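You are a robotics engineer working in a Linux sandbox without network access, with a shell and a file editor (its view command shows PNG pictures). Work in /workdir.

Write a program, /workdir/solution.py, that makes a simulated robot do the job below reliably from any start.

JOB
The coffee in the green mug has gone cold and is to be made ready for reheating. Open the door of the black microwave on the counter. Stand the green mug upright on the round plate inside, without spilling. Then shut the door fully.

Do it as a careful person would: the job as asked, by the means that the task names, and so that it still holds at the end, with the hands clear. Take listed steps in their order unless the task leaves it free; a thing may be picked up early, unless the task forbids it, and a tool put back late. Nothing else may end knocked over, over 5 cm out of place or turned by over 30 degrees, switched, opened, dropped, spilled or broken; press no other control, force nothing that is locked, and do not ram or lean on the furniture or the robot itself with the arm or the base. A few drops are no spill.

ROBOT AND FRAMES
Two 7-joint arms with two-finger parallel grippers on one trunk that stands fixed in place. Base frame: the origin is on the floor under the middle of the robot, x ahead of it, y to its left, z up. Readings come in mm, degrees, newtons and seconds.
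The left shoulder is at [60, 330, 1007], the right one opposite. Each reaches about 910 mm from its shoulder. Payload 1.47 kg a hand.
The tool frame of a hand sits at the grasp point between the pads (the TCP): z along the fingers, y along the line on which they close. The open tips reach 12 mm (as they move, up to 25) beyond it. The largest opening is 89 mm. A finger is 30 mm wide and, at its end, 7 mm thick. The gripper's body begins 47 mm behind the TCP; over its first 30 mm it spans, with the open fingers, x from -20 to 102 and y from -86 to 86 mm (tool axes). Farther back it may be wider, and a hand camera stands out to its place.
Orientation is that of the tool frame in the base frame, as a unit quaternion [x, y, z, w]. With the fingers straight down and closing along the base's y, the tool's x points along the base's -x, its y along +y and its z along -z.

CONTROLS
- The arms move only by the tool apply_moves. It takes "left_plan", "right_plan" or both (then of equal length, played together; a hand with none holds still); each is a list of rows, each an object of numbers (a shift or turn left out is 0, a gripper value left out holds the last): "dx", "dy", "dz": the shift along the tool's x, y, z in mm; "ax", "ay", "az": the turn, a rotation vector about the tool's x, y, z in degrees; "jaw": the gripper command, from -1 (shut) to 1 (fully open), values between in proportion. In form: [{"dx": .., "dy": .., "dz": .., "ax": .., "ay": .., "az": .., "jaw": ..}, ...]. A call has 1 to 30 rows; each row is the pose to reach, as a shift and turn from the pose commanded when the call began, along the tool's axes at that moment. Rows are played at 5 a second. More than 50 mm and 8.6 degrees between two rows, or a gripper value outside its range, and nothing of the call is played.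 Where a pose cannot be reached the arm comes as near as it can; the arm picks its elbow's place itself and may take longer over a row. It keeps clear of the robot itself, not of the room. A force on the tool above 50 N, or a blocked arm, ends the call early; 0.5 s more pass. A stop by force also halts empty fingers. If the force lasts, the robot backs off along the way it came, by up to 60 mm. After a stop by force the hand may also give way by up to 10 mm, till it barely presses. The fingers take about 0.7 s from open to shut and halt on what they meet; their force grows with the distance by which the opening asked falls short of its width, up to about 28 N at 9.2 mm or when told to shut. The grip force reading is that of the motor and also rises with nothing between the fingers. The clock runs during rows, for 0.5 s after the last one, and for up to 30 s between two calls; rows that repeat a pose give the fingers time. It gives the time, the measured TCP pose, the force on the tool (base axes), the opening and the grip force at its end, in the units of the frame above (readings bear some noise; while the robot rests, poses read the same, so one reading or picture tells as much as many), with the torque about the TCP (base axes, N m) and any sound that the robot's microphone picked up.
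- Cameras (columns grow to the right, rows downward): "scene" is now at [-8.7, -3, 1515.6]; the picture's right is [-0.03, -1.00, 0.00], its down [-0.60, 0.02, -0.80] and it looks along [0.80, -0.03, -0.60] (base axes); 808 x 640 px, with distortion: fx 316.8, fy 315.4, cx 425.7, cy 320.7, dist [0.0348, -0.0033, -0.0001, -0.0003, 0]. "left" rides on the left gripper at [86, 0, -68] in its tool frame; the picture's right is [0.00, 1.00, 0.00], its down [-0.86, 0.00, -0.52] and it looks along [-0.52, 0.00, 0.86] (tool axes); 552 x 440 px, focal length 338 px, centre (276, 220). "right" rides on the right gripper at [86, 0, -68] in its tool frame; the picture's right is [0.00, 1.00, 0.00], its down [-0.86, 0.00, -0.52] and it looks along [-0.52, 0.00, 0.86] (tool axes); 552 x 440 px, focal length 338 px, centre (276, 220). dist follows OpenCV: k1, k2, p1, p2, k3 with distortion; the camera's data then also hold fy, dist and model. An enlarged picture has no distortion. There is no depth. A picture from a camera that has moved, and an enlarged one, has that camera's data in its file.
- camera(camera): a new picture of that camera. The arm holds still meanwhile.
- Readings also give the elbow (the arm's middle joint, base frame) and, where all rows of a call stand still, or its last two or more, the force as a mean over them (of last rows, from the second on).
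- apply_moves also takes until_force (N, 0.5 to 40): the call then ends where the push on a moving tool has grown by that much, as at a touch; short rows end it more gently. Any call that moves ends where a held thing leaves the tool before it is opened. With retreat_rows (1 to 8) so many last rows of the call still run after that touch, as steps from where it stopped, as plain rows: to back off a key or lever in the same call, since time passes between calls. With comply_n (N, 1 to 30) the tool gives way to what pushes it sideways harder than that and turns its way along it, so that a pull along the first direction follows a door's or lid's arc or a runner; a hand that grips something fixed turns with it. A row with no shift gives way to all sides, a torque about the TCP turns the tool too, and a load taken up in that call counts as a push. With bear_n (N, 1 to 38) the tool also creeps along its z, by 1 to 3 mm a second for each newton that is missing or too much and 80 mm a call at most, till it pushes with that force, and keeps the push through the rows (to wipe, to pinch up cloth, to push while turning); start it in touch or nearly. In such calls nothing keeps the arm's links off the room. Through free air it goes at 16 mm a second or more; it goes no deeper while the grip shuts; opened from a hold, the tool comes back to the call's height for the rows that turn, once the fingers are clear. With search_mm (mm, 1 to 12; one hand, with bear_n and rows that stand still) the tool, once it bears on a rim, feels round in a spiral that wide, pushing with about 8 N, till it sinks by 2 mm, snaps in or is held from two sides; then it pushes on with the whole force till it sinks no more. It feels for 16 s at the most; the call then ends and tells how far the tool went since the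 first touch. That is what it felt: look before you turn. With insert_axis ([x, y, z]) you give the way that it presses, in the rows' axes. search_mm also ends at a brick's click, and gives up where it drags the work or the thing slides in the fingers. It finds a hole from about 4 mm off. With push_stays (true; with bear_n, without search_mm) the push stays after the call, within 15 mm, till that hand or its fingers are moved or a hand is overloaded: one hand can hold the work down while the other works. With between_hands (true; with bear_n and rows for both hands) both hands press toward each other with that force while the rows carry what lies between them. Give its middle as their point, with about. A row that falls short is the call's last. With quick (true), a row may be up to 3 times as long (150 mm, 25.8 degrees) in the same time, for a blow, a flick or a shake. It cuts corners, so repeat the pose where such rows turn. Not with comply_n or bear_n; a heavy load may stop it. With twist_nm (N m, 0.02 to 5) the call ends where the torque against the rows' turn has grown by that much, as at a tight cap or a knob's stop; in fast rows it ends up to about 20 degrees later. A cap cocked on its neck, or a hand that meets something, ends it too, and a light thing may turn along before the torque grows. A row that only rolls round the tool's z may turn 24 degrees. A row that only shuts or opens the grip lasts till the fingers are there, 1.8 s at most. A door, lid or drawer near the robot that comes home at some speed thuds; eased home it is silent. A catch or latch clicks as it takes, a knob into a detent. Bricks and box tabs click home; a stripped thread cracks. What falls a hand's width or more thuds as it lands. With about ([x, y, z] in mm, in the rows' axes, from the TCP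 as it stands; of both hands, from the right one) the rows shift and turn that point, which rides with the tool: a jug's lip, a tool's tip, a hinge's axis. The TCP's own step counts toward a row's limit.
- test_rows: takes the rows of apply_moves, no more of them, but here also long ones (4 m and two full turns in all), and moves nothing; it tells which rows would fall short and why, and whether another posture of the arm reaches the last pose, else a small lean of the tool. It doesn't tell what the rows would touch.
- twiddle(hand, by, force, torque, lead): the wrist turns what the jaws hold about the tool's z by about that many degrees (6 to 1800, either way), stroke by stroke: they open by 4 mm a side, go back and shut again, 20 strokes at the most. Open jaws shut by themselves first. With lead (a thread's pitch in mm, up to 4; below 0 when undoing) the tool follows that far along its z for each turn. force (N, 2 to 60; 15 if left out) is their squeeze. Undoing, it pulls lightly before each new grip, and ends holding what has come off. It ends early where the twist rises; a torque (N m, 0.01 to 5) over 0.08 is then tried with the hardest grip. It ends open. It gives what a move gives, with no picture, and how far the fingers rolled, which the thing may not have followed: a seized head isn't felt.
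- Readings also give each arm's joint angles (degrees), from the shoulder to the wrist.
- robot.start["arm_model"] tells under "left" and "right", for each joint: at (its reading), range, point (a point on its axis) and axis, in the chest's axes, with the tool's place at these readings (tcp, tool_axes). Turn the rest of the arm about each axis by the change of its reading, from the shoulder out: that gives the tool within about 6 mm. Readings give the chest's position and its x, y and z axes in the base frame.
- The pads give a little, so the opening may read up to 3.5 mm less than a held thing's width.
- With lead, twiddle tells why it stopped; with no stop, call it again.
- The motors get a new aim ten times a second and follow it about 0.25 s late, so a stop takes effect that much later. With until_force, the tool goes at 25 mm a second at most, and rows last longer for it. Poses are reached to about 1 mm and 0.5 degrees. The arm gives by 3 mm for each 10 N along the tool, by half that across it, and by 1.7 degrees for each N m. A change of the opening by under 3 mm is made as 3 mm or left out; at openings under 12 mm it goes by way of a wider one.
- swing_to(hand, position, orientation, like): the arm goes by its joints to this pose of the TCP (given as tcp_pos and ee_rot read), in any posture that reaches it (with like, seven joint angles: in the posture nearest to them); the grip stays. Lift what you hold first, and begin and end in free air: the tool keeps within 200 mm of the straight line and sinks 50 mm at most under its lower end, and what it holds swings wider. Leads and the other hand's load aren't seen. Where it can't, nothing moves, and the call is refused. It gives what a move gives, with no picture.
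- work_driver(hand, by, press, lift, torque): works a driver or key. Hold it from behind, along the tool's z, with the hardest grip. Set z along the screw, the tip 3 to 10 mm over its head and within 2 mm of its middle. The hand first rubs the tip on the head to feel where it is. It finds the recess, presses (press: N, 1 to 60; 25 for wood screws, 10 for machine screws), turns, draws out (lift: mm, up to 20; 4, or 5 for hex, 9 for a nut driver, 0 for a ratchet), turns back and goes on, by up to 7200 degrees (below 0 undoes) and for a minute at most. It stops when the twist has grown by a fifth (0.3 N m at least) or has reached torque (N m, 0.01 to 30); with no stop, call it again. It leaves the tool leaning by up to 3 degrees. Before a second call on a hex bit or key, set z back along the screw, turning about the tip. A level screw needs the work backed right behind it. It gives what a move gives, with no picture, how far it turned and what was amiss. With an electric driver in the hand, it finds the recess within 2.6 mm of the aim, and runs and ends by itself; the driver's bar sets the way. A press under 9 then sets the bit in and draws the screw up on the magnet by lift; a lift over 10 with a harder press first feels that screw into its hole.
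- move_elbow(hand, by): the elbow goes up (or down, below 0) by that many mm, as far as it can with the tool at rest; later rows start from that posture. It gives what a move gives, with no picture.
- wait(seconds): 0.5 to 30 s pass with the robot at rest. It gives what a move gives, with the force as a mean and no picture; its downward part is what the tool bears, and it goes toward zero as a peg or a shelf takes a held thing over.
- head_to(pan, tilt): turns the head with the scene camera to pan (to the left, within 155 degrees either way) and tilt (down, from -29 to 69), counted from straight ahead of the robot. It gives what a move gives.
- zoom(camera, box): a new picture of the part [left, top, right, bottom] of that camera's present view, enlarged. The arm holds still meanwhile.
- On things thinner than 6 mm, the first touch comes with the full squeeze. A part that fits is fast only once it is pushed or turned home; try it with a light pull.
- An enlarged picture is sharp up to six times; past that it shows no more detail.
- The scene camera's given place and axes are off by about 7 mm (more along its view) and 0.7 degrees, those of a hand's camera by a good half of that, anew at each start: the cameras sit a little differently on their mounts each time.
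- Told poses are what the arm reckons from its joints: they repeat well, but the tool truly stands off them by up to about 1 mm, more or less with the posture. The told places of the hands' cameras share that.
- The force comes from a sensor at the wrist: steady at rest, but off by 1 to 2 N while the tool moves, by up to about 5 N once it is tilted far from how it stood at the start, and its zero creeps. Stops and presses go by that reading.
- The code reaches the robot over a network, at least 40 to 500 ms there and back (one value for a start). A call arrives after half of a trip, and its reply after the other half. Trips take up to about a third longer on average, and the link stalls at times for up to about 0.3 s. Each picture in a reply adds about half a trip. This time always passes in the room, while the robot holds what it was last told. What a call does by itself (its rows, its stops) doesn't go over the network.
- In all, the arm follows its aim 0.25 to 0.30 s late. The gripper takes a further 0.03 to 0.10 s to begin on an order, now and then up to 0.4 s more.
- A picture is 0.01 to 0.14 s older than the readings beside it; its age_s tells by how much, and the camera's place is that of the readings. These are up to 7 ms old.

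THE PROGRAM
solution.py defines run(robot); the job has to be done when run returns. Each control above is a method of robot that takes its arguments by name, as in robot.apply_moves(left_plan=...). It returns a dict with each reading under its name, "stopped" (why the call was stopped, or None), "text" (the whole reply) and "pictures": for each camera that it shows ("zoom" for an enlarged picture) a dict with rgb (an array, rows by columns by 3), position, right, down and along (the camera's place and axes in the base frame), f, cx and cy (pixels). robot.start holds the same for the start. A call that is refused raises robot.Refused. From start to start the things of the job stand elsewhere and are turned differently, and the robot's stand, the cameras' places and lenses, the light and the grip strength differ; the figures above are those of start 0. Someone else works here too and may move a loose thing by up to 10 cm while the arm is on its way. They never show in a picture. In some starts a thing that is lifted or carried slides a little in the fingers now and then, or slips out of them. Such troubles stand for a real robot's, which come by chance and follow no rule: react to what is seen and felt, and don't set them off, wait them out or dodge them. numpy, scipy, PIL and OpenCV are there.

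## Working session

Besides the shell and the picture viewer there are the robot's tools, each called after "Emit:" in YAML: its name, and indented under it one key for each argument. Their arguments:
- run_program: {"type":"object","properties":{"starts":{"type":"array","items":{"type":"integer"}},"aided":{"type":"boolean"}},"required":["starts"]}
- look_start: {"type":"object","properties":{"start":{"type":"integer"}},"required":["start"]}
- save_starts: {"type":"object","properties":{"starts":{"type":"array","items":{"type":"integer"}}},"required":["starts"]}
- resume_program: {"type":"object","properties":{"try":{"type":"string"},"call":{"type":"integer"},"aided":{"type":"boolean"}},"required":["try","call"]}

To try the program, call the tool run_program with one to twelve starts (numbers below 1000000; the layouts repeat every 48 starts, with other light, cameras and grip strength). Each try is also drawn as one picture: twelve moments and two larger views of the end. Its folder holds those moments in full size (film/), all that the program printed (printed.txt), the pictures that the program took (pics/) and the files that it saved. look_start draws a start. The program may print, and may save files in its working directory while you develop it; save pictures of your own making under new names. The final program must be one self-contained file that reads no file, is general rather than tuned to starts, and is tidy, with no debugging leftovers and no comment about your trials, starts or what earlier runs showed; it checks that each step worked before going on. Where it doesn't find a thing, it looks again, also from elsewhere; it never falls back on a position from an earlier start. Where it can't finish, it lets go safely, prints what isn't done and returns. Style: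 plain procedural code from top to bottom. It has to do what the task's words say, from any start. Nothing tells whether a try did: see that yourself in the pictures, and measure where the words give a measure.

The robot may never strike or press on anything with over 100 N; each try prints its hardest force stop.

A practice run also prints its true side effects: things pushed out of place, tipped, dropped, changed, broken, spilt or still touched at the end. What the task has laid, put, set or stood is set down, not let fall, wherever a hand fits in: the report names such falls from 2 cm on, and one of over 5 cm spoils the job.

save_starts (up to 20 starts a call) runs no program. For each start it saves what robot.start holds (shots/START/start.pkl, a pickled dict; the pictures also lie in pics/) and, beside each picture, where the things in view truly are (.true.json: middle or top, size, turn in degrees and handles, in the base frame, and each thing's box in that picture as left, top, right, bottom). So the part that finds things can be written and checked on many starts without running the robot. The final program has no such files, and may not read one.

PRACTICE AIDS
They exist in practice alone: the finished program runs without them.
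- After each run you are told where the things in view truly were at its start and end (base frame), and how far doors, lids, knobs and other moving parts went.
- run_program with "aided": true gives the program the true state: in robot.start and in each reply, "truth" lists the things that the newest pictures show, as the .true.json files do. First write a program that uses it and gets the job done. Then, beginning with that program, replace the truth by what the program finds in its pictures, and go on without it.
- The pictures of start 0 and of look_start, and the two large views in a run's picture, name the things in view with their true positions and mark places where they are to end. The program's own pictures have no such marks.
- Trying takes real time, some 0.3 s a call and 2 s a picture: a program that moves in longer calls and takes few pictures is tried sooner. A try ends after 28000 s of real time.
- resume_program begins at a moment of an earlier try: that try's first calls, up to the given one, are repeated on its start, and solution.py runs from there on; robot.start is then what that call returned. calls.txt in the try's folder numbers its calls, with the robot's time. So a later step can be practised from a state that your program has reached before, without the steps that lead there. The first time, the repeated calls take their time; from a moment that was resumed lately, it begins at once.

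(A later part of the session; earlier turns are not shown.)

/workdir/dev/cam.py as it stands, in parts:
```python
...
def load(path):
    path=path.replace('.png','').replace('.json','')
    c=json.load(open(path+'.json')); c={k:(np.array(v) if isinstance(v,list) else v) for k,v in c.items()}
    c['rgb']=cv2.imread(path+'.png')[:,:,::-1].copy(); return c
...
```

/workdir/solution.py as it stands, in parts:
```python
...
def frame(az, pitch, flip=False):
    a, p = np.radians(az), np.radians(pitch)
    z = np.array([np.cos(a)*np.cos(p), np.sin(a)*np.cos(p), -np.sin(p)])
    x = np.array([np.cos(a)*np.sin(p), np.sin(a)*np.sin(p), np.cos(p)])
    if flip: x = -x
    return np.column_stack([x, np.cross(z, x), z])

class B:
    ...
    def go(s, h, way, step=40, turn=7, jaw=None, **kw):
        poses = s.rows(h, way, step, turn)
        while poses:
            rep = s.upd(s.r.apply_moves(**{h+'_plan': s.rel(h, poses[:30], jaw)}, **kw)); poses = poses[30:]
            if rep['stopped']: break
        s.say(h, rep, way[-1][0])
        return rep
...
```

```bash
cd /workdir
cat > dev/p1_head.py <<'E'
"""Put the green mug into the microwave and shut the door.

The open door would stand between the mug and the oven, so the left hand first
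stands the mug on top of the microwave, handle turned away. The right hand then
opens the door, takes the mug down onto the plate and shuts the door.

Lengths are in mm, angles in degrees. A hand pose is [x, y, z, heading, pitch],
with the jaws always closing level. The mug's pose is [x, y, z, heading of its
handle] at the middle of its foot. The oven's pose is [x, y, z, heading] at the
point of the counter under the door's hinge; its x points in, its y to the left.
"""
import cv2
import numpy as np
from scipy import ndimage, optimize
from scipy.spatial.transform import Rotation

# The mug.
MUG_RADIUS, MUG_HEIGHT, MUG_REACH = 39.0, 95.0, 77.0

# The microwave, in its own frame.
OVEN_DEPTH, OVEN_WIDTH, OVEN_FOOT, OVEN_TOP = 355.0, 462.0, 13.0, 270.0
DOOR_WIDTH, DOOR_THICKNESS = 345.0, 30.0
BAR_X, BAR_Y, BAR_LOW, BAR_HIGH, BAR_RADIUS = -38.0, -317.0, 55.0, 227.0, 6.5
CAVITY_LEFT, CAVITY_RIGHT, CAVITY_FLOOR, CAVITY_ROOF = -23.0, -339.0, 37.0, 245.0
PLATE, PLATE_RADIUS, PLATE_RIM = np.array([179.0, -181.0, 52.0]), 98.0, 56.0

# The open hand as capsules in tool axes: two ends and a radius.
HAND_CAPSULES = [((86, 0, -82), (98, 0, -88), 19), ((82, 0, -98), (35, 0, -128), 8), ((0, 0, -150), (0, 0, -200), 43)]
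for side in (-1, 1):
    HAND_CAPSULES += [((4, 28 * side, -72), (0, 16 * side, -135), 31),
                      ((0, 58 * side, -42), (0, 78 * side, -73), 13),
                      ((10, 49 * side, 10), (10, 54 * side, -32), 6),
                      ((-10, 49 * side, 10), (-10, 54 * side, -32), 6)]

PARK = {"left": np.array([300.0, 540.0, 1270.0, 0.0, 65.0]), "right": np.array([300.0, -540.0, 1270.0, 90.0, 90.0])}
UP = np.array([0.0, 0.0, 1.0, 0.0, 0.0])
DOOR_OPEN = 90.0


class Failed(Exception):
    """A step that could not be done."""


# ---------------------------------------------------------------- geometry

def wrap(angle):
    return (angle + 180.0) % 360.0 - 180.0


def turn_z(angle):
    c, s = np.cos(np.radians(angle)), np.sin(np.radians(angle))
    return np.array([[c, -s, 0.0], [s, c, 0.0], [0.0, 0.0, 1.0]])


def to_base(frame, points):
    """Points given in the frame of the oven or the mug, in base axes."""
    return np.asarray(points, float) @ turn_z(frame[3]).T + frame[:3]


def to_frame(frame, points):
    return (np.asarray(points, float) - frame[:3]) @ turn_z(frame[3])


def door_frame(oven, angle):
    return oven - [0, 0, 0, angle]


def tool_axes(pose):
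    c, s = np.cos(np.radians(pose[4])), np.sin(np.radians(pose[4]))
    return turn_z(pose[3]) @ np.array([[s, 0.0, c], [0.0, -1.0, 0.0], [c, 0.0, -s]])


def backed_off(pose, distance):
    return pose - np.r_[distance * tool_axes(pose)[:, 2], 0, 0]


def steps(start, waypoints, step, turn):
    """Poses along straight legs, at most so many mm and degrees apart."""
    poses = []
    for end in waypoints:
        change = end - start
        count = int(np.ceil(max(np.linalg.norm(change[:3]) / step, np.linalg.norm(change[3:]) / turn, 1)))
        poses += [start + change * k / count for k in range(1, count + 1)]
        start = end
    return poses


def capsule_balls(a, b, radius):
    a, b = np.array(a, float), np.array(b, float)
    count = 2 + int(np.linalg.norm(b - a) / max(radius, 12))
    return np.column_stack([np.linspace(a, b, count), np.full(count, radius)])


HAND_BALLS = np.vstack([capsule_balls(*capsule) for capsule in HAND_CAPSULES])


E
cat > dev/p4_plan.py <<'E'
# ---------------------------------------------------------------- planning

def arm_forward(job, hand, joints):
    """The TCP, the tool's axes, and a point and an axis for each joint."""
    model = job["now"]["arm_model"][hand]
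    turn, shift = np.array(job["now"]["chest axes"]).T, np.array(job["now"]["chest position"])
    axes, points = np.array(model["axis"]), np.array(model["point"])
    spins = Rotation.from_rotvec(axes * (joints - model["at"])[:, None], degrees=True).as_matrix()
    for k in range(7):
        point = turn @ points[k] + shift
        axes[k], turn = turn @ axes[k], turn @ spins[k]
        points[k], shift = point, point - turn @ points[k]
    return turn @ model["tcp"] + shift, turn @ np.array(model["tool_axes"]).T, points, axes


def arm_follow(job, hand, joints, pose):
    """The joints and the links' balls after a short step to a pose, by the least joint motion; None if out of reach."""
    goal = tool_axes(pose)
    for _ in range(6):
        tcp, turn, points, axes = arm_forward(job, hand, joints)
        error = np.r_[(pose[:3] - tcp) / 1000, Rotation.from_matrix(goal @ turn.T).as_rotvec()]
        if np.abs(error).max() < 0.002:
            break
        jacobian = np.vstack([np.cross(axes, tcp - points).T / 1000, axes.T])
        joints = joints + np.degrees(jacobian.T @ np.linalg.solve(jacobian @ jacobian.T + 1e-5 * np.eye(6), error))
    else:
        return None
    low, high = np.array(job["now"]["arm_model"][hand]["range"]).T
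    shoulder, elbow, wrist, knuckle = points[0], points[3], points[5], tcp - 247 * turn[:, 2]
    if min((joints - low).min(), (high - joints).min()) < 10 or np.linalg.norm(wrist - shoulder) > 635:
        return None
    bend = wrist + axes[4] * ((elbow - wrist) @ axes[4]) * 0.6
    links = [(shoulder, elbow, 70), (elbow, bend, 65), (bend, wrist, 55), (wrist, knuckle, 50),
             (wrist - 30 * axes[5], wrist + 30 * axes[5], 50)]
    return joints, np.vstack([capsule_balls(*link) for link in links])


def box_distance(points, low, high):
    beyond = np.maximum(np.array(low) - points, points - np.array(high))
    return np.linalg.norm(np.maximum(beyond, 0), axis=1) + np.minimum(beyond.max(axis=1), 0)


def clutter_distance(job, points):
    """The distance to the other things that stand on the counter."""
    local = to_frame(job["oven"], points)
    cells = (local[:, :2] - MAP_ORIGIN) / MAP_CELL
    level = ndimage.map_coordinates(job["clutter"], cells.T, order=1, mode="nearest")
    return np.hypot(level, np.maximum(local[:, 2] - CLUTTER_HEIGHT, 0))


def clearance(job, balls, mug=None):
    """The least gap between the balls and the counter, the shut oven, the clutter and, if given, the mug."""
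    local = to_frame(job["oven"], balls[:, :3])
    gaps = [box_distance(local, (job["edge"], -3000, -900), (3000, 3000, 0)),
            box_distance(local, (0, -OVEN_WIDTH, 0), (OVEN_DEPTH, 3, OVEN_TOP)),
            box_distance(local, (BAR_X - BAR_RADIUS, -OVEN_WIDTH, 0), (0, BAR_Y + BAR_RADIUS, BAR_HIGH)),
            clutter_distance(job, balls[:, :3])]
    if mug is not None:
        gaps.append(box_distance(to_frame(mug, balls[:, :3]), (-MUG_RADIUS, -MUG_RADIUS, 0), (MUG_REACH, MUG_RADIUS, MUG_HEIGHT)))
    return (np.min(gaps, axis=0) - balls[:, 3]).min()


def hand_balls(pose):
    return np.column_stack([HAND_BALLS[:, :3] @ tool_axes(pose).T + pose[:3], HAND_BALLS[:, 3]])


def rehearse(job, hand, joints, start, waypoints, gap, mug=None):
    """The joints at the end of a path; None if the arm would fall short or come too near to anything."""
    for pose in steps(start, waypoints, 35, 8):
        if clearance(job, hand_balls(pose), mug) < gap:
            return None
        arm = arm_follow(job, hand, joints, pose)
        if arm is None or clearance(job, arm[1], mug) < 15:
            return None
        joints = arm[0]
    return joints


def route(job, hand, goal, mug):
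    """Waypoints through free air from where the hand is to the goal, with the joints at the end; or None."""
    start, joints = job["pose"][hand], np.array(job["now"][hand + "_joint angles"])
    for rise in (60, 150):
        way = [goal + rise * UP, goal]
        if start[2] < way[0][2]:
            way.insert(0, start + (way[0][2] - start[2]) * UP)
        end = rehearse(job, hand, joints, start, way, 8, mug)
        if end is not None:
            return way, end
    return None


def grip_pose(mug, heading, pitch, height):
    """The pose that has the mug's wall between the pads, with the palm just clear of it."""
    short = np.interp(pitch, [15, 25, 45, 60], [5, 6, 4, 0])
    return np.r_[mug[:3] + turn_z(heading) @ [-short, 0, height], heading, pitch]


def grip_fits(handle, heading, pitch, spare=0):
    """Whether the mug's handle is clear of the fingers and the palm."""
    off = abs(wrap(handle - heading))
    return off <= 42 + spare or (pitch >= 55 and off >= 138 - spare)


def grip_options(job, mug):
    """The left hand's grips on the mug that have room, the best first."""
    options = []
    for pitch in (25, 35, 45, 55, 70, 85):
        for heading in range(-120, 121, 10):
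            if grip_fits(mug[3], heading, pitch):
                pose = grip_pose(mug, heading, pitch, GRIP_HEIGHT)
                gap = min(clearance(job, hand_balls(backed_off(pose, back))) for back in (0, 50, STAND_OFF))
                askew = abs(np.sin(np.radians(mug[3] - heading)))
                if gap >= 4:
                    options.append((30 * askew + 0.1 * abs(heading + 15) - 2 * min(gap, 25) + 0.1 * abs(pitch - 45), pose))
    return [pose for _, pose in sorted(options, key=lambda option: option[0])]


def carry_way(job, grip, mug, place):
    """The held mug's way from where it stands to above its new place, and the hand's pose when it is set down."""
    end = grip_pose(place, grip[3] + place[3] - mug[3], grip[4], grip[2] - mug[2])
    high = max(grip[2], end[2]) + CARRY_HEIGHT
    out = grip + np.r_[turn_z(job["oven"][3]) @ [0, 1, 0], 0, 0] * max(0, 90 - to_frame(job["oven"], mug[:3])[1])
    return [grip + CARRY_HEIGHT * UP, out + (high - grip[2]) * UP, end + (high - end[2]) * UP], end


def top_places(job):
    """Poses for the mug on the oven from which the right hand can take it."""
    return [np.r_[to_base(job["oven"], (x, y, OVEN_TOP)), job["oven"][3] + handle]
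            for handle in (15, 0, 30, -15, 45, 60) for x, y in ((95, -90), (82, -55))]


def counter_places(job, mug):
    """Free poses for the mug near the counter's front, those with the handle most turned away first."""
    spots = [to_base(job["oven"], (job["edge"] + 85, y, 0)) for y in range(180, 500, 40)]
    spots = [spot for spot in spots if clutter_distance(job, spot[None])[0] > 130]
    spots.sort(key=lambda spot: np.linalg.norm(spot - job["now"]["chest position"] - [0, 300, 0]))
    return [np.r_[spot, handle] for handle in (0, 30, -30, 60, -60, 90, -90, wrap(mug[3])) for spot in spots[:1]]


def plan_transfer(job, mug):
    """A grip and a place for the left hand: on the oven if it can be done at once, else on the counter for a new grip."""
    grips, lifted = grip_options(job, mug), {}
    for places in [top_places(job)] + [[place] for place in counter_places(job, mug)]:
        for index, grip in enumerate(grips):
            for place in places:
                heading = wrap(grip[3] + place[3] - mug[3])
                place = np.r_[place[:3], mug[3] + heading - grip[3]]
                way, end = carry_way(job, grip, mug, place)
                if abs(heading) > 130 or not all(within_reach(job, "left", pose) for pose in [grip] + way):
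                    continue
                if index not in lifted:
                    front = backed_off(grip, STAND_OFF)
                    coming = route(job, "left", front, mug)
                    lifted[index] = coming and (coming[0], rehearse(job, "left", coming[1], front, [grip], 4))
                if not lifted[index] or lifted[index][1] is None:
                    break
                if rehearse(job, "left", lifted[index][1], grip, way + [end, backed_off(end, STAND_OFF)], 4) is not None:
                    return lifted[index][0], grip, place
    return None


def within_reach(job, hand, pose):
    """A quick test of the wrist's distance from the shoulder."""
    shoulder = np.array(job["now"]["chest position"]) + job["now"]["arm_model"][hand]["point"][0]
    x, y, z = (pose[:3] - shoulder) @ tool_axes(pose)
    return np.hypot(np.hypot(x, y) - 76, z - 247) < 630


E
cat > dev/plantest.py <<'E'
import sys, time, json, pickle
src=open('dev/p1_head.py').read()+"MAP_ORIGIN=np.array([-200.,-100.]);MAP_CELL=5.;CLUTTER_HEIGHT=330;GRIP_HEIGHT=68;STAND_OFF=100;CARRY_HEIGHT=40\n"+open('dev/p4_plan.py').read()
exec(src)
np.set_printoptions(precision=0,suppress=True,linewidth=170)
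def layout(s):
    th={}
    for c in ('scene','left','right'):
        for t in json.load(open(f'shots/{s}/pics/000_{c}.true.json'))['things']: th[t['name']]=t
    p=th['microwave door']['pivot']; m=th['mug']; a=np.radians(m['yaw'])
    return np.array([p[0],p[1],900,0.]), np.array([m['centre'][0]-19*np.cos(a),m['centre'][1]-19*np.sin(a),900,m['yaw']])
def mkjob(s):
    st=pickle.load(open(f'shots/{s}/start.pkl','rb')); oven,mug=layout(s)
    occ=np.zeros((160,260),bool)
    def cell(x,y): return int((x+200)/5),int((y+100)/5)
    for x0,y0,x1,y1 in ((262,335,570,510),(300,770,570,1000)):
        a,b=cell(x0,y0),cell(x1,y1); occ[a[0]:b[0],a[1]:b[1]]=1
    job=dict(now=st,oven=oven,edge=-55,clutter=ndimage.distance_transform_edt(~occ)*5,pose={'left':np.r_[st['left_tcp_pos'],-180,90],'right':np.r_[st['right_tcp_pos'],180,90]})
    return job,mug
def move(job,h,way,check=True):
    q=np.array(job['now'][h+'_joint angles']); worst=1e9
    for p in steps(job['pose'][h],way,35,8):
        a=arm_follow(job,h,q,p)
        if a is None: print('FAIL',h,p,q); return False
        q=a[0]; worst=min(worst,clearance(job,a[1]))
    job['now'][h+'_joint angles']=q; job['pose'][h]=way[-1]; return worst
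if __name__=='__main__':
  for s in map(int,sys.argv[1:]):
    job,mug=mkjob(s); p=job['pose']['left']
    move(job,'left',[np.r_[300,p[1]+100,1270,-150,90],np.r_[300,540,1270,-30,90],PARK['left']])
    qp=job['now']['left_joint angles']; o=f'{s} rel {mug-job["oven"]} '
    for it in range(4):
        t=time.time(); pl=plan_transfer(job,mug); t=time.time()-t
        if pl is None: o+=f' NONE {t:.1f}s'; break
        way,grip,place=pl
        o+=f' | g {grip[3:]} gap {clearance(job,hand_balls(grip)):.0f} -> {(place-job["oven"])} az {grip[3]+place[3]-mug[3]:.0f} {t:.1f}s'
        if place[2]>1000: break
        mug=place.copy(); mug[3]=wrap(mug[3])
    print(o, qp if s<3 else '',flush=True)
E
export OMP_NUM_THREADS=1; (python3 dev/plantest.py $(seq 0 23) > /tmp/a.txt & python3 dev/plantest.py $(seq 24 47) > /tmp/b.txt; wait); cat /tmp/a.txt /tmp/b.txt | sed 's/\.//g; s/  */ /g'
```

```text
0 rel [156 321 0 -2] | g [ 0 25] gap 49 -> [ 82 -55 270 -15] az -13 00s [ -6 -41 -24 104 -4 92 -29]
1 rel [ 93 356 0 105] | g [70 35] gap 48 -> [ 30 260 0 0] az -35 01s | g [-10 25] gap 49 -> [ 82 -55 270 0] az -10 01s [ 8 -45 -28 103 -13 93 -20]
2 rel [121 136 0 -30] | g [-30 45] gap 48 -> [ 82 -55 270 0] az 0 00s [ 2 -43 -26 103 -8 92 -24]
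3 rel [ 47 228 0 12] | g [10 45] gap 48 -> [ 82 -55 270 0] az -2 00s 
4 rel [121 302 0 1] | g [ 0 45] gap 48 -> [ 95 -90 270 15] az 14 00s 
5 rel [125 78 0 -41] | g [-40 25] gap 27 -> [ 82 -55 270 -15] az -14 00s 
6 rel [ 47 283 0 151] | g [120 70] gap 49 -> [ 30 220 0 0] az -31 01s | g [ 0 45] gap 48 -> [ 82 -55 270 15] az 15 00s 
7 rel [22 85 0 55] | g [70 85] gap 23 -> [ 30 220 0 0] az 15 00s | g [ 0 45] gap 48 -> [ 82 -55 270 15] az 15 00s 
8 rel [ 9 96 0 -127] | g [-110 25] gap 49 -> [ 95 -90 270 15] az 32 01s 
9 rel [ 52 204 0 -136] | g [-100 45] gap 48 -> [ 30 260 0 0] az 36 02s | g [ 0 45] gap 48 -> [ 82 -55 270 -15] az -15 00s 
10 rel [ 27 380 0 -91] | g [-70 35] gap 48 -> [ 82 -55 270 -15] az 6 01s 
11 rel [ 60 220 0 122] | g [120 85] gap 51 -> [ 30 220 0 0] az -2 01s | g [ 0 45] gap 48 -> [ 82 -55 270 15] az 15 00s 
12 rel [ 98 162 0 108] | g [-50 70] gap 49 -> [ 30 260 0 30] az -128 02s | g [30 45] gap 48 -> [ 82 -55 270 -15] az -15 00s 
13 rel [ 148 219 0 -157] | g [50 55] gap 48 -> [ 30 220 0 -330] az -123 01s | g [30 45] gap 48 -> [ 82 -55 270 15] az 15 00s 
14 rel [107 299 0 18] | g [20 45] gap 48 -> [ 82 -55 270 0] az 2 00s 
15 rel [124 144 0 -83] | g [-80 25] gap 49 -> [ 95 -90 270 15] az 18 00s 
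16 rel [ 1 524 0 -110] | g [100 70] gap 49 -> [ 30 180 0 -330] az -120 03s | g [30 45] gap 48 -> [ 82 -55 270 15] az 15 00s 
17 rel [129 229 0 31] | g [30 45] gap 48 -> [ 82 -55 270 15] az 14 00s 
18 rel [ 16 287 0 -100] | g [-80 35] gap 48 -> [ 82 -55 270 15] az 35 01s 
19 rel [143 106 0 101] | g [-50 70] gap 37 -> [ 30 180 0 30] az -121 01s | g [30 45] gap 48 -> [ 82 -55 270 15] az 15 00s 
20 rel [119 98 0 155] | g [-50 70] gap 28 -> [ 30 180 0 330] az 125 01s | g [-30 45] gap 48 -> [ 95 -90 270 15] az 15 00s 
21 rel [113 119 0 123] | g [-30 55] gap 48 -> [ 30 220 0 30] az -123 01s | g [30 45] gap 48 -> [ 82 -55 270 15] az 15 00s 
22 rel [112 208 0 86] | g [80 70] gap 49 -> [ 30 220 0 0] az -6 01s | g [ 0 45] gap 48 -> [ 82 -55 270 15] az 15 00s 
23 rel [ 18 435 0 -46] | g [-50 45] gap 48 -> [ 95 -90 270 15] az 11 00s 
24 rel [171 219 0 75] | g [60 55] gap 48 -> [ 30 260 0 0] az -15 03s | g [ 0 45] gap 48 -> [ 82 -55 270 0] az 0 00s 
25 rel [-27 122 0 -3] | g [ 0 45] gap 48 -> [ 82 -55 270 15] az 18 00s 
26 rel [ -1 144 0 -88] | g [-90 45] gap 48 -> [ 82 -55 270 15] az 13 00s 
27 rel [101 521 0 81] | g [80 35] gap 48 -> [ 95 -90 270 15] az 14 01s 
28 rel [ 50 76 0 -152] | g [-110 45] gap 41 -> [ 30 220 0 0] az 42 01s | g [ 0 45] gap 48 -> [ 82 -55 270 15] az 15 00s 
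29 rel [ 55 191 0 -144] | g [-120 70] gap 49 -> [ 30 220 0 0] az 24 01s | g [ 0 45] gap 48 -> [ 82 -55 270 15] az 15 00s 
30 rel [169 144 0 166] | g [10 55] gap 44 -> [ 30 220 0 30] az -126 00s | g [30 45] gap 48 -> [ 82 -55 270 15] az 15 00s 
31 rel [ 58 201 0 -163] | g [40 55] gap 48 -> [ 30 180 0 -330] az -127 00s | g [30 45] gap 48 -> [ 95 -90 270 15] az 15 00s 
32 rel [116 129 0 120] | g [-30 70] gap 49 -> [ 30 180 0 30] az -120 02s | g [30 45] gap 48 -> [ 82 -55 270 15] az 15 00s 
33 rel [157 253 0 91] | g [50 45] gap 48 -> [ 95 -90 270 15] az -26 01s 
34 rel [106 283 0 21] | g [20 45] gap 48 -> [ 95 -90 270 15] az 14 00s 
35 rel [ 76 135 0 159] | g [120 85] gap 51 -> [ 30 220 0 0] az -39 01s | g [ 0 45] gap 48 -> [ 82 -55 270 15] az 15 00s 
36 rel [169 379 0 155] | g [ 0 55] gap 43 -> [ 30 220 0 30] az -125 00s | g [30 45] gap 48 -> [ 82 -55 270 15] az 15 00s 
37 rel [ 19 52 0 122] | g [-50 55] gap 7 -> [ 30 220 0 90] az -82 01s | g [60 45] gap 48 -> [ 95 -90 270 15] az -15 01s 
38 rel [ 104 218 0 -158] | g [50 55] gap 48 -> [ 30 220 0 -330] az -122 01s | g [30 45] gap 48 -> [ 82 -55 270 15] az 15 00s 
39 rel [101 256 0 -91] | g [-80 35] gap 48 -> [ 95 -90 270 0] az 11 01s 
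40 rel [ 82 190 0 -73] | g [-70 45] gap 48 -> [ 82 -55 270 15] az 18 00s 
41 rel [ 40 154 0 -114] | g [-80 25] gap 49 -> [ 82 -55 270 -15] az 19 01s 
42 rel [46 57 0 9] NONE 00s 
43 rel [ 25 86 0 -116] | g [-90 35] gap 48 -> [ 82 -55 270 0] az 26 01s 
44 rel [156 275 0 139] | g [-20 55] gap 48 -> [ 30 260 0 30] az -129 01s | g [30 45] gap 48 -> [ 82 -55 270 0] az 0 00s 
45 rel [ 83 287 0 38] | g [40 45] gap 48 -> [ 82 -55 270 0] az 2 00s 
46 rel [155 201 0 177] | g [20 70] gap 49 -> [ 30 180 0 30] az -127 01s | g [30 45] gap 48 -> [ 82 -55 270 15] az 15 00s 
47 rel [ 56 303 0 -179] | g [30 70] gap 49 -> [ 30 260 0 -330] az -121 01s | g [30 45] gap 48 -> [ 82 -55 270 -15] az -15 00s 
```

```bash
cd /workdir; python3 - <<'E'
s=open('dev/p1_head.py').read()
s=s.replace('''PARK = {"left": np.array([300.0, 540.0, 1270.0, 0.0, 65.0]), "right": np.array([300.0, -540.0, 1270.0, 90.0, 90.0])}
UP = np.array([0.0, 0.0, 1.0, 0.0, 0.0])
DOOR_OPEN = 90.0
''','''PARK = {"left": np.array([300.0, 540.0, 1270.0, 0.0, 65.0]), "right": np.array([300.0, -540.0, 1270.0, 90.0, 90.0])}
UP = np.array([0.0, 0.0, 1.0, 0.0, 0.0])
STAND_OFF = 100.0       # from where a hand comes straight at the mug
CARRY_HEIGHT = 40.0     # of the mug's foot over what it crosses
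DOOR_OPEN = 90.0
SIDE_STIFFNESS = 5.0    # of the arm, N per mm across the tool

# The map of the counter, in the oven's frame.
MAP_ORIGIN, MAP_CELL, MAP_SHAPE, CLUTTER_HEIGHT = np.array([-200.0, -100.0]), 5.0, (160, 260), 330.0
''')
s=s.replace('''((10, 49 * side, 10), (10, 54 * side, -32), 6),
                      ((-10, 49 * side, 10), (-10, 54 * side, -32), 6)]''','''((0, 54 * side, -6), (0, 54 * side, -32), 7),
                      ((11, 48 * side, 8), (11, 49 * side, -32), 4.5),
                      ((-11, 48 * side, 8), (-11, 49 * side, -32), 4.5)]''')
open('dev/p1_head.py','w').write(s)
E
cat > dev/p2_move.py <<'E'
# ---------------------------------------------------------------- moving

def note(job, reply):
    """Take in the readings of a reply."""
    job["now"].update(reply)
    for hand in ("left", "right"):
        axes = Rotation.from_quat(job["now"][hand + "_ee_rot"]).as_matrix()
        heading = np.degrees(np.arctan2(axes[0, 1], -axes[1, 1]))
        ahead = turn_z(heading)[:, 0]
        pitch = np.degrees(np.arctan2(-axes[2, 2], axes[:, 2] @ ahead))
        before = job["pose"][hand][3]
        job["pose"][hand] = np.r_[job["now"][hand + "_tcp_pos"], before + wrap(heading - before), pitch]
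    return reply


def force(job, hand):
    return np.array(job["now"][hand + "_ft_force"])


def move(job, hand, waypoints, step=40.0, turn=8.0, **options):
    """Move along straight legs. Returns why the move was stopped, or None."""
    poses = steps(job["pose"][hand], waypoints, step, turn)
    while poses:
        start = job["pose"][hand]
        axes = Rotation.from_quat(job["now"][hand + "_ee_rot"]).as_matrix()
        rows = []
        while poses and len(rows) < 30 and abs(poses[0][3] - start[3]) < 160:
            pose = poses.pop(0)
            shift = axes.T @ (pose[:3] - start[:3])
            spin = Rotation.from_matrix(axes.T @ tool_axes(pose)).as_rotvec(degrees=True)
            rows.append(dict(zip(("dx", "dy", "dz", "ax", "ay", "az"), np.r_[shift, spin].tolist())))
        reply = note(job, job["robot"].apply_moves(**{hand + "_plan": rows}, **options))
        if reply["stopped"]:
            return reply["stopped"]
        miss = job["pose"][hand] - pose
        if np.linalg.norm(miss[:3]) > 15 or np.abs(miss[3:]).max() > 5:
            return "the arm fell short"
    return None


def travel(job, hand, waypoints, step=40.0, turn=8.0):
    """A move through free air, which nothing may stop."""
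    stopped = move(job, hand, waypoints, step, turn)
    if stopped:
        raise Failed(f"the {hand} hand did not get through ({stopped})")


def set_jaws(job, hand, command):
    """Open or shut the fingers. Returns their opening."""
    note(job, job["robot"].apply_moves(**{hand + "_plan": [{"jaw": command}]}))
    return job["now"][hand + "_grip_width"]


def park(job, hand):
    """Up and out to the side, clear of the counter and of the head's view."""
    pose, goal = job["pose"][hand], PARK[hand]
    high = pose + max(goal[2] - pose[2], 0) * UP
    back = np.r_[(high[:2] + goal[:2]) / 2, goal[2], (high[3:] + goal[3:]) / 2]
    travel(job, hand, [high, back, goal])


E
cat > dev/p3_aided.py <<'E'
# ---------------------------------------------------------------- seeing (truth)
import pickle
LOG = []
def shoot(job, camera, tag, box=None):
    r = job["robot"]
    reply = r.camera(camera=camera) if box is None else r.zoom(camera=camera, box=box)
    t = reply.get("truth"); t = t["things"] if isinstance(t, dict) else t
    job["truth"] = {x["name"]: x for x in t}
    LOG.append(dict(tag=tag, camera=camera, truth=job["truth"], pose={k: v.copy() for k, v in job["pose"].items()}, oven=job.get("oven"),
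                    now={k: v for k, v in job["now"].items() if k not in ("pictures", "arm_model", "truth", "text")}))
    pickle.dump(LOG, open("log.pkl", "wb"))
    return list(reply["pictures"].values())[0]

def true_mug(job):
    m = job["truth"].get("mug")
    if m is None or m["tilt"] > 10: return None
    a = np.radians(m["yaw"])
    return np.array([m["centre"][0] - 19 * np.cos(a), m["centre"][1] - 19 * np.sin(a), m["foot_top_z"][0], m["yaw"]])

def zoom_at(job, c, P, half, tag):
    d = np.array(P) - c['position']; z = d @ c['along']; u = c['cx'] + c['f'] * (d @ c['right']) / z; v = c['cy'] + c['f'] * (d @ c['down']) / z
    w = half * c['f'] / z
    return shoot(job, 'scene', tag, [int(max(u - w, 0)), int(max(v - w * .79, 0)), int(min(u + w, 807)), int(min(v + w * .79, 639))])

def calibrate_camera(job, hand):
    shoot(job, hand, "calib")

def survey(job):
    note(job, job["robot"].head_to(pan=5, tilt=38))
    c = shoot(job, "scene", "survey")
    p = job["truth"]["microwave door"]["pivot"]
    job["oven"] = np.array([p[0], p[1], 900, 0.]); job["edge"] = -55
    occ = np.zeros(MAP_SHAPE, bool)
    for x0, y0, x1, y1 in ((262, 335, 570, 510), (300, 770, 570, 1000)):
        occ[(x0 + 200) // 5:(x1 + 200) // 5, (y0 + 100) // 5:(y1 + 100) // 5] = 1
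    job["clutter"] = ndimage.distance_transform_edt(~occ) * 5
    zoom_at(job, c, to_base(job["oven"], (80, -220, 140)), 370, "oven_zoom")

def spot_mug(job):
    shoot(job, "scene", "spot")
    return true_mug(job)

def see_mug(job, hand, guess, tag="mug"):
    shoot(job, hand, tag)
    return true_mug(job)

def see_oven(job):
    shoot(job, "right", "oven")

def see_door(job, angle):
    shoot(job, "right", "door")
    return job["truth"]["microwave door"]["now"]

def see_cavity(job):
    shoot(job, "right", "cavity")

def dbg(job, hand, what):
    n = job["now"]
    print(what, 't', n['t'], np.round(job["pose"][hand]).astype(int).tolist(), 'F', n[hand + '_ft_force'], 'w', n[hand + '_grip_width'], 'q', np.round(n[hand + '_joint angles']).astype(int).tolist(), [l for l in n['text'].split('\n')[19:] if not l.startswith(('head', 'chest'))])


E
python3 - <<'E'
s=open('/workdir/dev/p4_plan.py').read()
s=s.replace("(OVEN_DEPTH, 3, OVEN_TOP)","(OVEN_DEPTH, 1, OVEN_TOP)")
s=s.replace("return off <= 42 + spare or (pitch >= 55 and off >= 138 - spare)","return off <= 47 + spare or (pitch >= 55 and off >= 135 - spare)")
s=s.replace('''        for heading in range(-120, 121, 10):
            if grip_fits(mug[3], heading, pitch):
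                pose = grip_pose(mug, heading, pitch, GRIP_HEIGHT)''','''        for heading in wrap(mug[3] + np.array([0, 180])[:, None] + [-45, -35, -24, -12, 0, 12, 24, 35, 45]).flat:
            if abs(heading) <= 125 and grip_fits(mug[3], heading, pitch):
                pose = grip_pose(mug, heading, pitch, np.interp(pitch, [25, 45, 60, 85], [67, 69, 68, 63]))''')
s=s.replace("if gap >= 4:","if gap >= 3:").replace("[grip], 4))","[grip], 3))").replace("STAND_OFF)], 4)","STAND_OFF)], 3)")
open('/workdir/dev/p4_plan.py','w').write(s)
E
cat > dev/p5_main.py <<'E'
# ---------------------------------------------------------------- the mug

def holds_mug(job, hand):
    return 70 < job["now"][hand + "_grip_width"] < 83


def take_mug(job, hand, mug, grip):
    """From the stand-off, come at the mug and grip it. Returns the mug's pose as gripped, or None with the hand backed off."""
    height = grip[2] - mug[2]
    for back in (55, 0):
        seen = see_mug(job, hand, mug)
        if seen is None or np.linalg.norm(seen[:2] - mug[:2]) > 15 or not grip_fits(seen[3], grip[3], grip[4], 8):
            break
        mug = np.r_[seen[:2], mug[2], mug[3] + wrap(seen[3] - mug[3])]
        grip = grip_pose(mug, grip[3], grip[4], height)
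        way = [backed_off(grip, back + 45), backed_off(grip, back)]
        if move(job, hand, way, 10, until_force=7) and np.linalg.norm(job["pose"][hand][:3] - grip[:3]) > 6:
            break
    else:
        set_jaws(job, hand, -1)
        dbg(job, hand, "gripped")
        if holds_mug(job, hand):
            return mug
        set_jaws(job, hand, 1)
    travel(job, hand, [backed_off(grip, STAND_OFF)], 20)
    return None


def carry(job, hand, waypoints, height):
    """Carry the mug, gripped at that height over its foot. Returns the grip's height now, or None if the mug is gone."""
    stopped = move(job, hand, waypoints, 20, 5)
    dbg(job, hand, "carried")
    if not holds_mug(job, hand):
        return None
    if stopped:
        raise Failed(f"the mug could not be carried on ({stopped})")
    pose = job["pose"][hand]
    seen = see_mug(job, hand, np.r_[pose[:3] - [0, 0, height], pose[3]], "held")
    return height if seen is None else pose[2] - seen[2]


def set_down(job, hand, level, height):
    """Lower the mug until the surface at that level bears it, and let go."""
    pose = job["pose"][hand]
    move(job, hand, [np.r_[pose[:2], level + height - 10, pose[3:]]], 3, until_force=4)
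    dbg(job, hand, "down")
    set_jaws(job, hand, 1)


def look_from_above(job, mug):
    """Bring the left hand's camera over the mug. Returns the mug's pose as seen from there, or None."""
    for back, heading, pitch in ((170, -10, 50), (190, -35, 45), (190, 15, 45), (220, -20, 35)):
        found = route(job, "left", backed_off(grip_pose(mug, heading, pitch, 60), back), mug)
        if found:
            travel(job, "left", found[0][:-2] + found[0][-1:])
            return see_mug(job, "left", mug, "above")
    return None


def stage_mug(job):
    """With the left hand, stand the mug on top of the oven. Returns its pose there."""
    for _ in range(8):
        park(job, "left")
        mug = spot_mug(job)
        if mug is not None:
            mug = look_from_above(job, mug)
        plan = None if mug is None else plan_transfer(job, mug)
        if plan is None:
            continue
        coming, grip, place = plan
        print("plan", np.round(mug), np.round(grip), np.round(place))
        travel(job, "left", coming)
        mug = take_mug(job, "left", mug, grip)
        if mug is None:
            continue
        height = job["pose"]["left"][2] - mug[2]
        way, end = carry_way(job, job["pose"]["left"], mug, place)
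        for leg in way:
            height = carry(job, "left", [leg], height)
            if height is None:
                break
        else:
            set_down(job, "left", place[2], height)
            travel(job, "left", [backed_off(job["pose"]["left"], STAND_OFF)], 20)
            mug = see_mug(job, "left", place, "placed")
            if mug is not None and mug[2] > job["oven"][2] + OVEN_TOP / 2:
                park(job, "left")
                return mug
            continue
        travel(job, "left", [job["pose"]["left"] + 50 * UP])
        set_jaws(job, "left", 1)
    raise Failed("the mug could not be fetched")


def oven_pose(job, x, y, z, heading, pitch):
    return np.r_[to_base(job["oven"], (x, y, z)), job["oven"][3] + heading, pitch]


def load_mug(job, mug):
    """With the right hand, take the mug from the top of the oven and stand it on the plate."""
    oven = job["oven"]
    heading = oven[3] + np.clip(wrap(mug[3] - oven[3]), 18, 35)
    grip = grip_pose(mug, heading, 15, 28)
    travel(job, "right", [oven_pose(job, -90, -170, 390, 20, 55), backed_off(grip, STAND_OFF) + 30 * UP, backed_off(grip, STAND_OFF)])
    dbg(job, "right", "front")
    mug = take_mug(job, "right", mug, grip)
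    height = job["pose"]["right"][2] - mug[2]
    height = carry(job, "right", [job["pose"]["right"] + 30 * UP], height)
    height = carry(job, "right", [oven_pose(job, -75, PLATE[1], OVEN_TOP + height + 30, 0, 15)], height)
    height = carry(job, "right", [oven_pose(job, -75, PLATE[1], 100, 0, 15)], height)
    height = carry(job, "right", [oven_pose(job, PLATE[0] - 5, PLATE[1], 100, 0, 15)], height)
    set_down(job, "right", oven[2] + PLATE[2], height)
    pose = job["pose"]["right"]
    travel(job, "right", [oven_pose(job, 20, PLATE[1], pose[2] - oven[2] + 5, 0, 15)], 15)
    print("inside", see_mug(job, "right", np.r_[to_base(oven, PLATE), oven[3]], "inside"))
    travel(job, "right", [oven_pose(job, -75, PLATE[1], 100, 0, 15)])
    see_cavity(job)
    travel(job, "right", [oven_pose(job, -75, PLATE[1], 300, 0, 25), oven_pose(job, -90, -170, 390, 20, 55)])


# ---------------------------------------------------------------- the door

def bar_pose(job, angle, height=BAR_HIGH - 22, out=0.0):
    """The right hand's pose over the top of the door's bar, with the door at that angle."""
    door = door_frame(job["oven"], angle)
    return np.r_[to_base(door, (BAR_X - out, BAR_Y, height)), door[3] + 180, 100]


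def grip_bar(job, angle):
    set_jaws(job, "right", 0.1)
    travel(job, "right", [bar_pose(job, angle, 380, 20), bar_pose(job, angle, 300, 15)])
    angle = see_door(job, angle)
    travel(job, "right", [bar_pose(job, angle, 260)])
    zero = force(job, "right")
    move(job, "right", [bar_pose(job, angle)], 10, until_force=8)
    set_jaws(job, "right", -1)
    dbg(job, "right", "bar")
    return angle, zero


def swing_door(job, start, end, zero):
    for angle in np.linspace(start, end, 7)[1:]:
        stopped = move(job, "right", [bar_pose(job, a) for a in np.linspace(start, angle, 5)[1:]], 25)
        start = angle
    dbg(job, "right", "swung")


def leave_bar(job, angle):
    set_jaws(job, "right", 0.1)
    travel(job, "right", [bar_pose(job, angle, 300, 15)], 20)
    print("door", see_door(job, angle))
    set_jaws(job, "right", 1)
    travel(job, "right", [bar_pose(job, angle, 380, 20)])


def open_door(job):
    angle, zero = grip_bar(job, 0)
    pulls = []
    for k in range(1, 9):
        move(job, "right", [job["pose"]["right"] + [-2, 0, 0, 0, 0]], 2)
        pulls.append((round(job["oven"][0] - 38 - job["pose"]["right"][0], 1), job["now"]["right_ft_force"][0]))
        if pulls[-1][0] > 10: break
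    print("pull", pulls)
    swing_door(job, 3, DOOR_OPEN, zero)
    leave_bar(job, DOOR_OPEN)


def shut_door(job):
    angle, zero = grip_bar(job, DOOR_OPEN)
    swing_door(job, angle, 3, zero)
    pulls = []
    for k in range(1, 16):
        move(job, "right", [job["pose"]["right"] + [2, -0.2, 0, 0, 0]], 2)
        pulls.append((round(job["oven"][0] - 38 - job["pose"]["right"][0], 1), job["now"]["right_ft_force"][0], job["now"]["text"].split("\n")[21:]))
        if pulls[-1][1] < -25: break
    print("push", pulls)
    leave_bar(job, 0)


def run(robot):
    job = {"robot": robot, "now": {}, "pose": {"left": np.r_[0, 0, 0, -180.0, 90], "right": np.r_[0, 0, 0, 180.0, 90]}}
    note(job, robot.start)
    try:
        for hand in ("right", "left"):
            park(job, hand)
            calibrate_camera(job, hand)
            dbg(job, hand, "park")
        survey(job)
        travel(job, "right", [oven_pose(job, -130, -290, 390, 170, 100)])
        see_oven(job)
        dbg(job, "right", "look")
        park(job, "right")
        mug = stage_mug(job)
        open_door(job)
        load_mug(job, mug)
        shut_door(job)
        park(job, "right")
        shoot(job, "scene", "end")
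    except Failed as reason:
        print("Not done:", reason)
E
sed -i 's/^src=open.*$/src=open("dev\/p1_head.py").read()+open("dev\/p4_plan.py").read()/' dev/plantest.py
OMP_NUM_THREADS=1 python3 dev/plantest.py 42 37 5 1 28 | sed 's/\.//g; s/  */ /g'
cat dev/p1_head.py dev/p2_move.py dev/p3_aided.py dev/p4_plan.py dev/p5_main.py > solution.py
```

```text
42 rel [46 57 0 9] | g [-36 25] gap 9 -> [ 82 -55 270 15] az -30 00s 
37 rel [ 19 52 0 122] | g [-103 55] gap 4 -> [ 30 220 0 330] az 105 01s | g [-30 45] gap 51 -> [ 82 -55 270 0] az 0 00s 
5 rel [125 78 0 -41] | g [-41 25] gap 33 -> [ 82 -55 270 -15] az -15 00s 
1 rel [ 93 356 0 105] | g [70 35] gap 50 -> [ 30 260 0 0] az -35 01s | g [ 0 45] gap 51 -> [ 30 260 0 0] az 0 03s | g [ 0 45] gap 51 -> [ 30 260 0 0] az 0 03s | g [ 0 45] gap 51 -> [ 30 260 0 0] az 0 03s [ 8 -45 -28 103 -13 93 -20]
28 rel [ 50 76 0 -152] | g [-117 55] gap 31 -> [ 30 220 0 0] az 35 01s | g [ 0 45] gap 51 -> [ 82 -55 270 15] az 15 00s 
```

Emit:
run_program:
  starts: [2]
  aided: true

```text
start 2: the program ran to its end; ended at 77 s after 55 calls; force stops 0; side effects: none; picture: runs/008_start2/film.png
truly, at the start (base frame, mm): microwave door middle [548.0, -144.0, 1041.0], turned to 0.0 degrees (shut 0.0, open 100.0); mug middle [671.0, 155.0, 947.0], turned -30.0 degrees; microwave power dial middle [520.0, -374.0, 1094.0], turned to 180.0 degrees (shut 0.0, open 180.0); microwave timer dial middle [520.0, -374.0, 997.0], turned to 0.0 degrees (shut 0.0, open 300.0)
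truly, at the end (base frame, mm): microwave door middle [362.0, 13.0, 1041.0], turned to 89.7 degrees (shut 0.0, open 100.0); mug middle [636.0, -28.0, 1217.0], turned -1.0 degrees
truly, parts that move: microwave door turns from 0 (shut) to 100 (open) degrees: 0 at the start, 0 to 89.7 on the way, 89.7 at the end; microwave power dial turns from 0 (shut) to 180 (open) degrees: 180 at the start, 180 to 180 on the way, 180 at the end; microwave timer dial turns from 0 (shut) to 300 (open) degrees: 0 at the start, 0 to 0 on the way, 0 at the end; coffee machine switch turns from -7 (shut) to 7 (open) degrees: -7 at the start, -7 to -7 on the way, -7 at the end; microwave turntable turns from 0 (shut) to 90 (open) degrees: 0 at the start, 0 to 0 on the way, 0 at the end; coffee machine lid turns from 0 (shut) to 100 (open) degrees: -0 at the start, -0 to -0 on the way, -0 at the end
park t 3.2 [300, -540, 1270, 90, 90] F [0.3, 0.1, -0.2] w 88.9 q [45, -35, -43, 80, -28, 124, -99] []
park t 9.7 [300, 540, 1271, 0, 65] F [-0.1, 0.1, 0.8] w 88.9 q [-2, -42, -26, 103, -6, 92, -26] []
look t 14.1 [404, -261, 1289, 170, 100] F [0.0, -0.6, -0.1] w 88.9 q [73, -24, -35, 80, -23, 112, -140] []
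plan [655. 164. 900. -30.] [651. 166. 969. -30.  45.] [ 616.  -27. 1170.    0.]
gripped t 30.7 [651, 167, 969, -30, 45] F [-0.8, 0.3, 0.8] w 77.2 q [30, 9, -12, 121, 64, 11, -70] ["left joints allow a turn about the tool's z of: [110.0, -250.0]"]
carried t 31.8 [650, 167, 1009, -30, 45] F [-0.1, -0.2, -3.4] w 77.2 q [32, 5, -15, 121, 49, 14, -57] []
carried t 35.5 [651, 167, 1279, -30, 45] F [-0.4, -0.3, -3.6] w 77.2 q [28, 0, -17, 85, 17, 52, -24] []
carried t 38.2 [612, -27, 1279, 0, 45] F [-0.4, -0.5, -3.4] w 77.2 q [50, 16, -12, 63, -26, 66, 43] []
down t 42.1 [611, -28, 1239, 0, 45] F [-0.3, -0.6, -1.9] w 77.2 q [51, 13, -12, 74, -29, 59, 47] ["stopped in row 16 (left hand): the force on the tool changed by as much as was asked; the commanded pose now lies on the row's line, as far along as the tool got"]
bar t 58.6 [496, -289, 1105, 180, 100] F [0.5, -1.1, 0.1] w 12.0 q [77, -32, -53, 112, -30, 80, -150] ["right joints allow a turn about the tool's z of: [350.0, -50.0]"]
pull [(np.float64(0.5), 3.8), (np.float64(1.0), 10.1), (np.float64(1.4), 15.7), (np.float64(2.5), 19.0), (np.float64(6.1), 10.5), (np.float64(13.2), -2.5)]
swung t 71.7 [217, 65, 1105, 90, 100] F [5.6, -1.8, -3.9] w 12.0 q [58, -2, 12, 95, -3, 96, -20] []
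door 89.7
Not done: the right hand did not get through (the arm fell short)
```

```bash
cd /workdir; tail -5 runs/008_start2/calls.txt; python3 - <<'E'
import pickle, numpy as np
L=pickle.load(open('runs/008_start2/log.pkl','rb'))
print(L[-1]['tag'],L[-1]['now']['right_joint angles'],L[-1]['pose']['right'])
E
```

```text
51 73.1 s apply_moves
52 74.7 s apply_moves
53 74.8 s camera
54 76.0 s apply_moves
55 77.2 s apply_moves
door [59.1, 9.2, 14.6, 64.6, -5.1, 115.6, -18.5] [ 213.6          82.9        1204.3          90.37730408   99.41185881]
```

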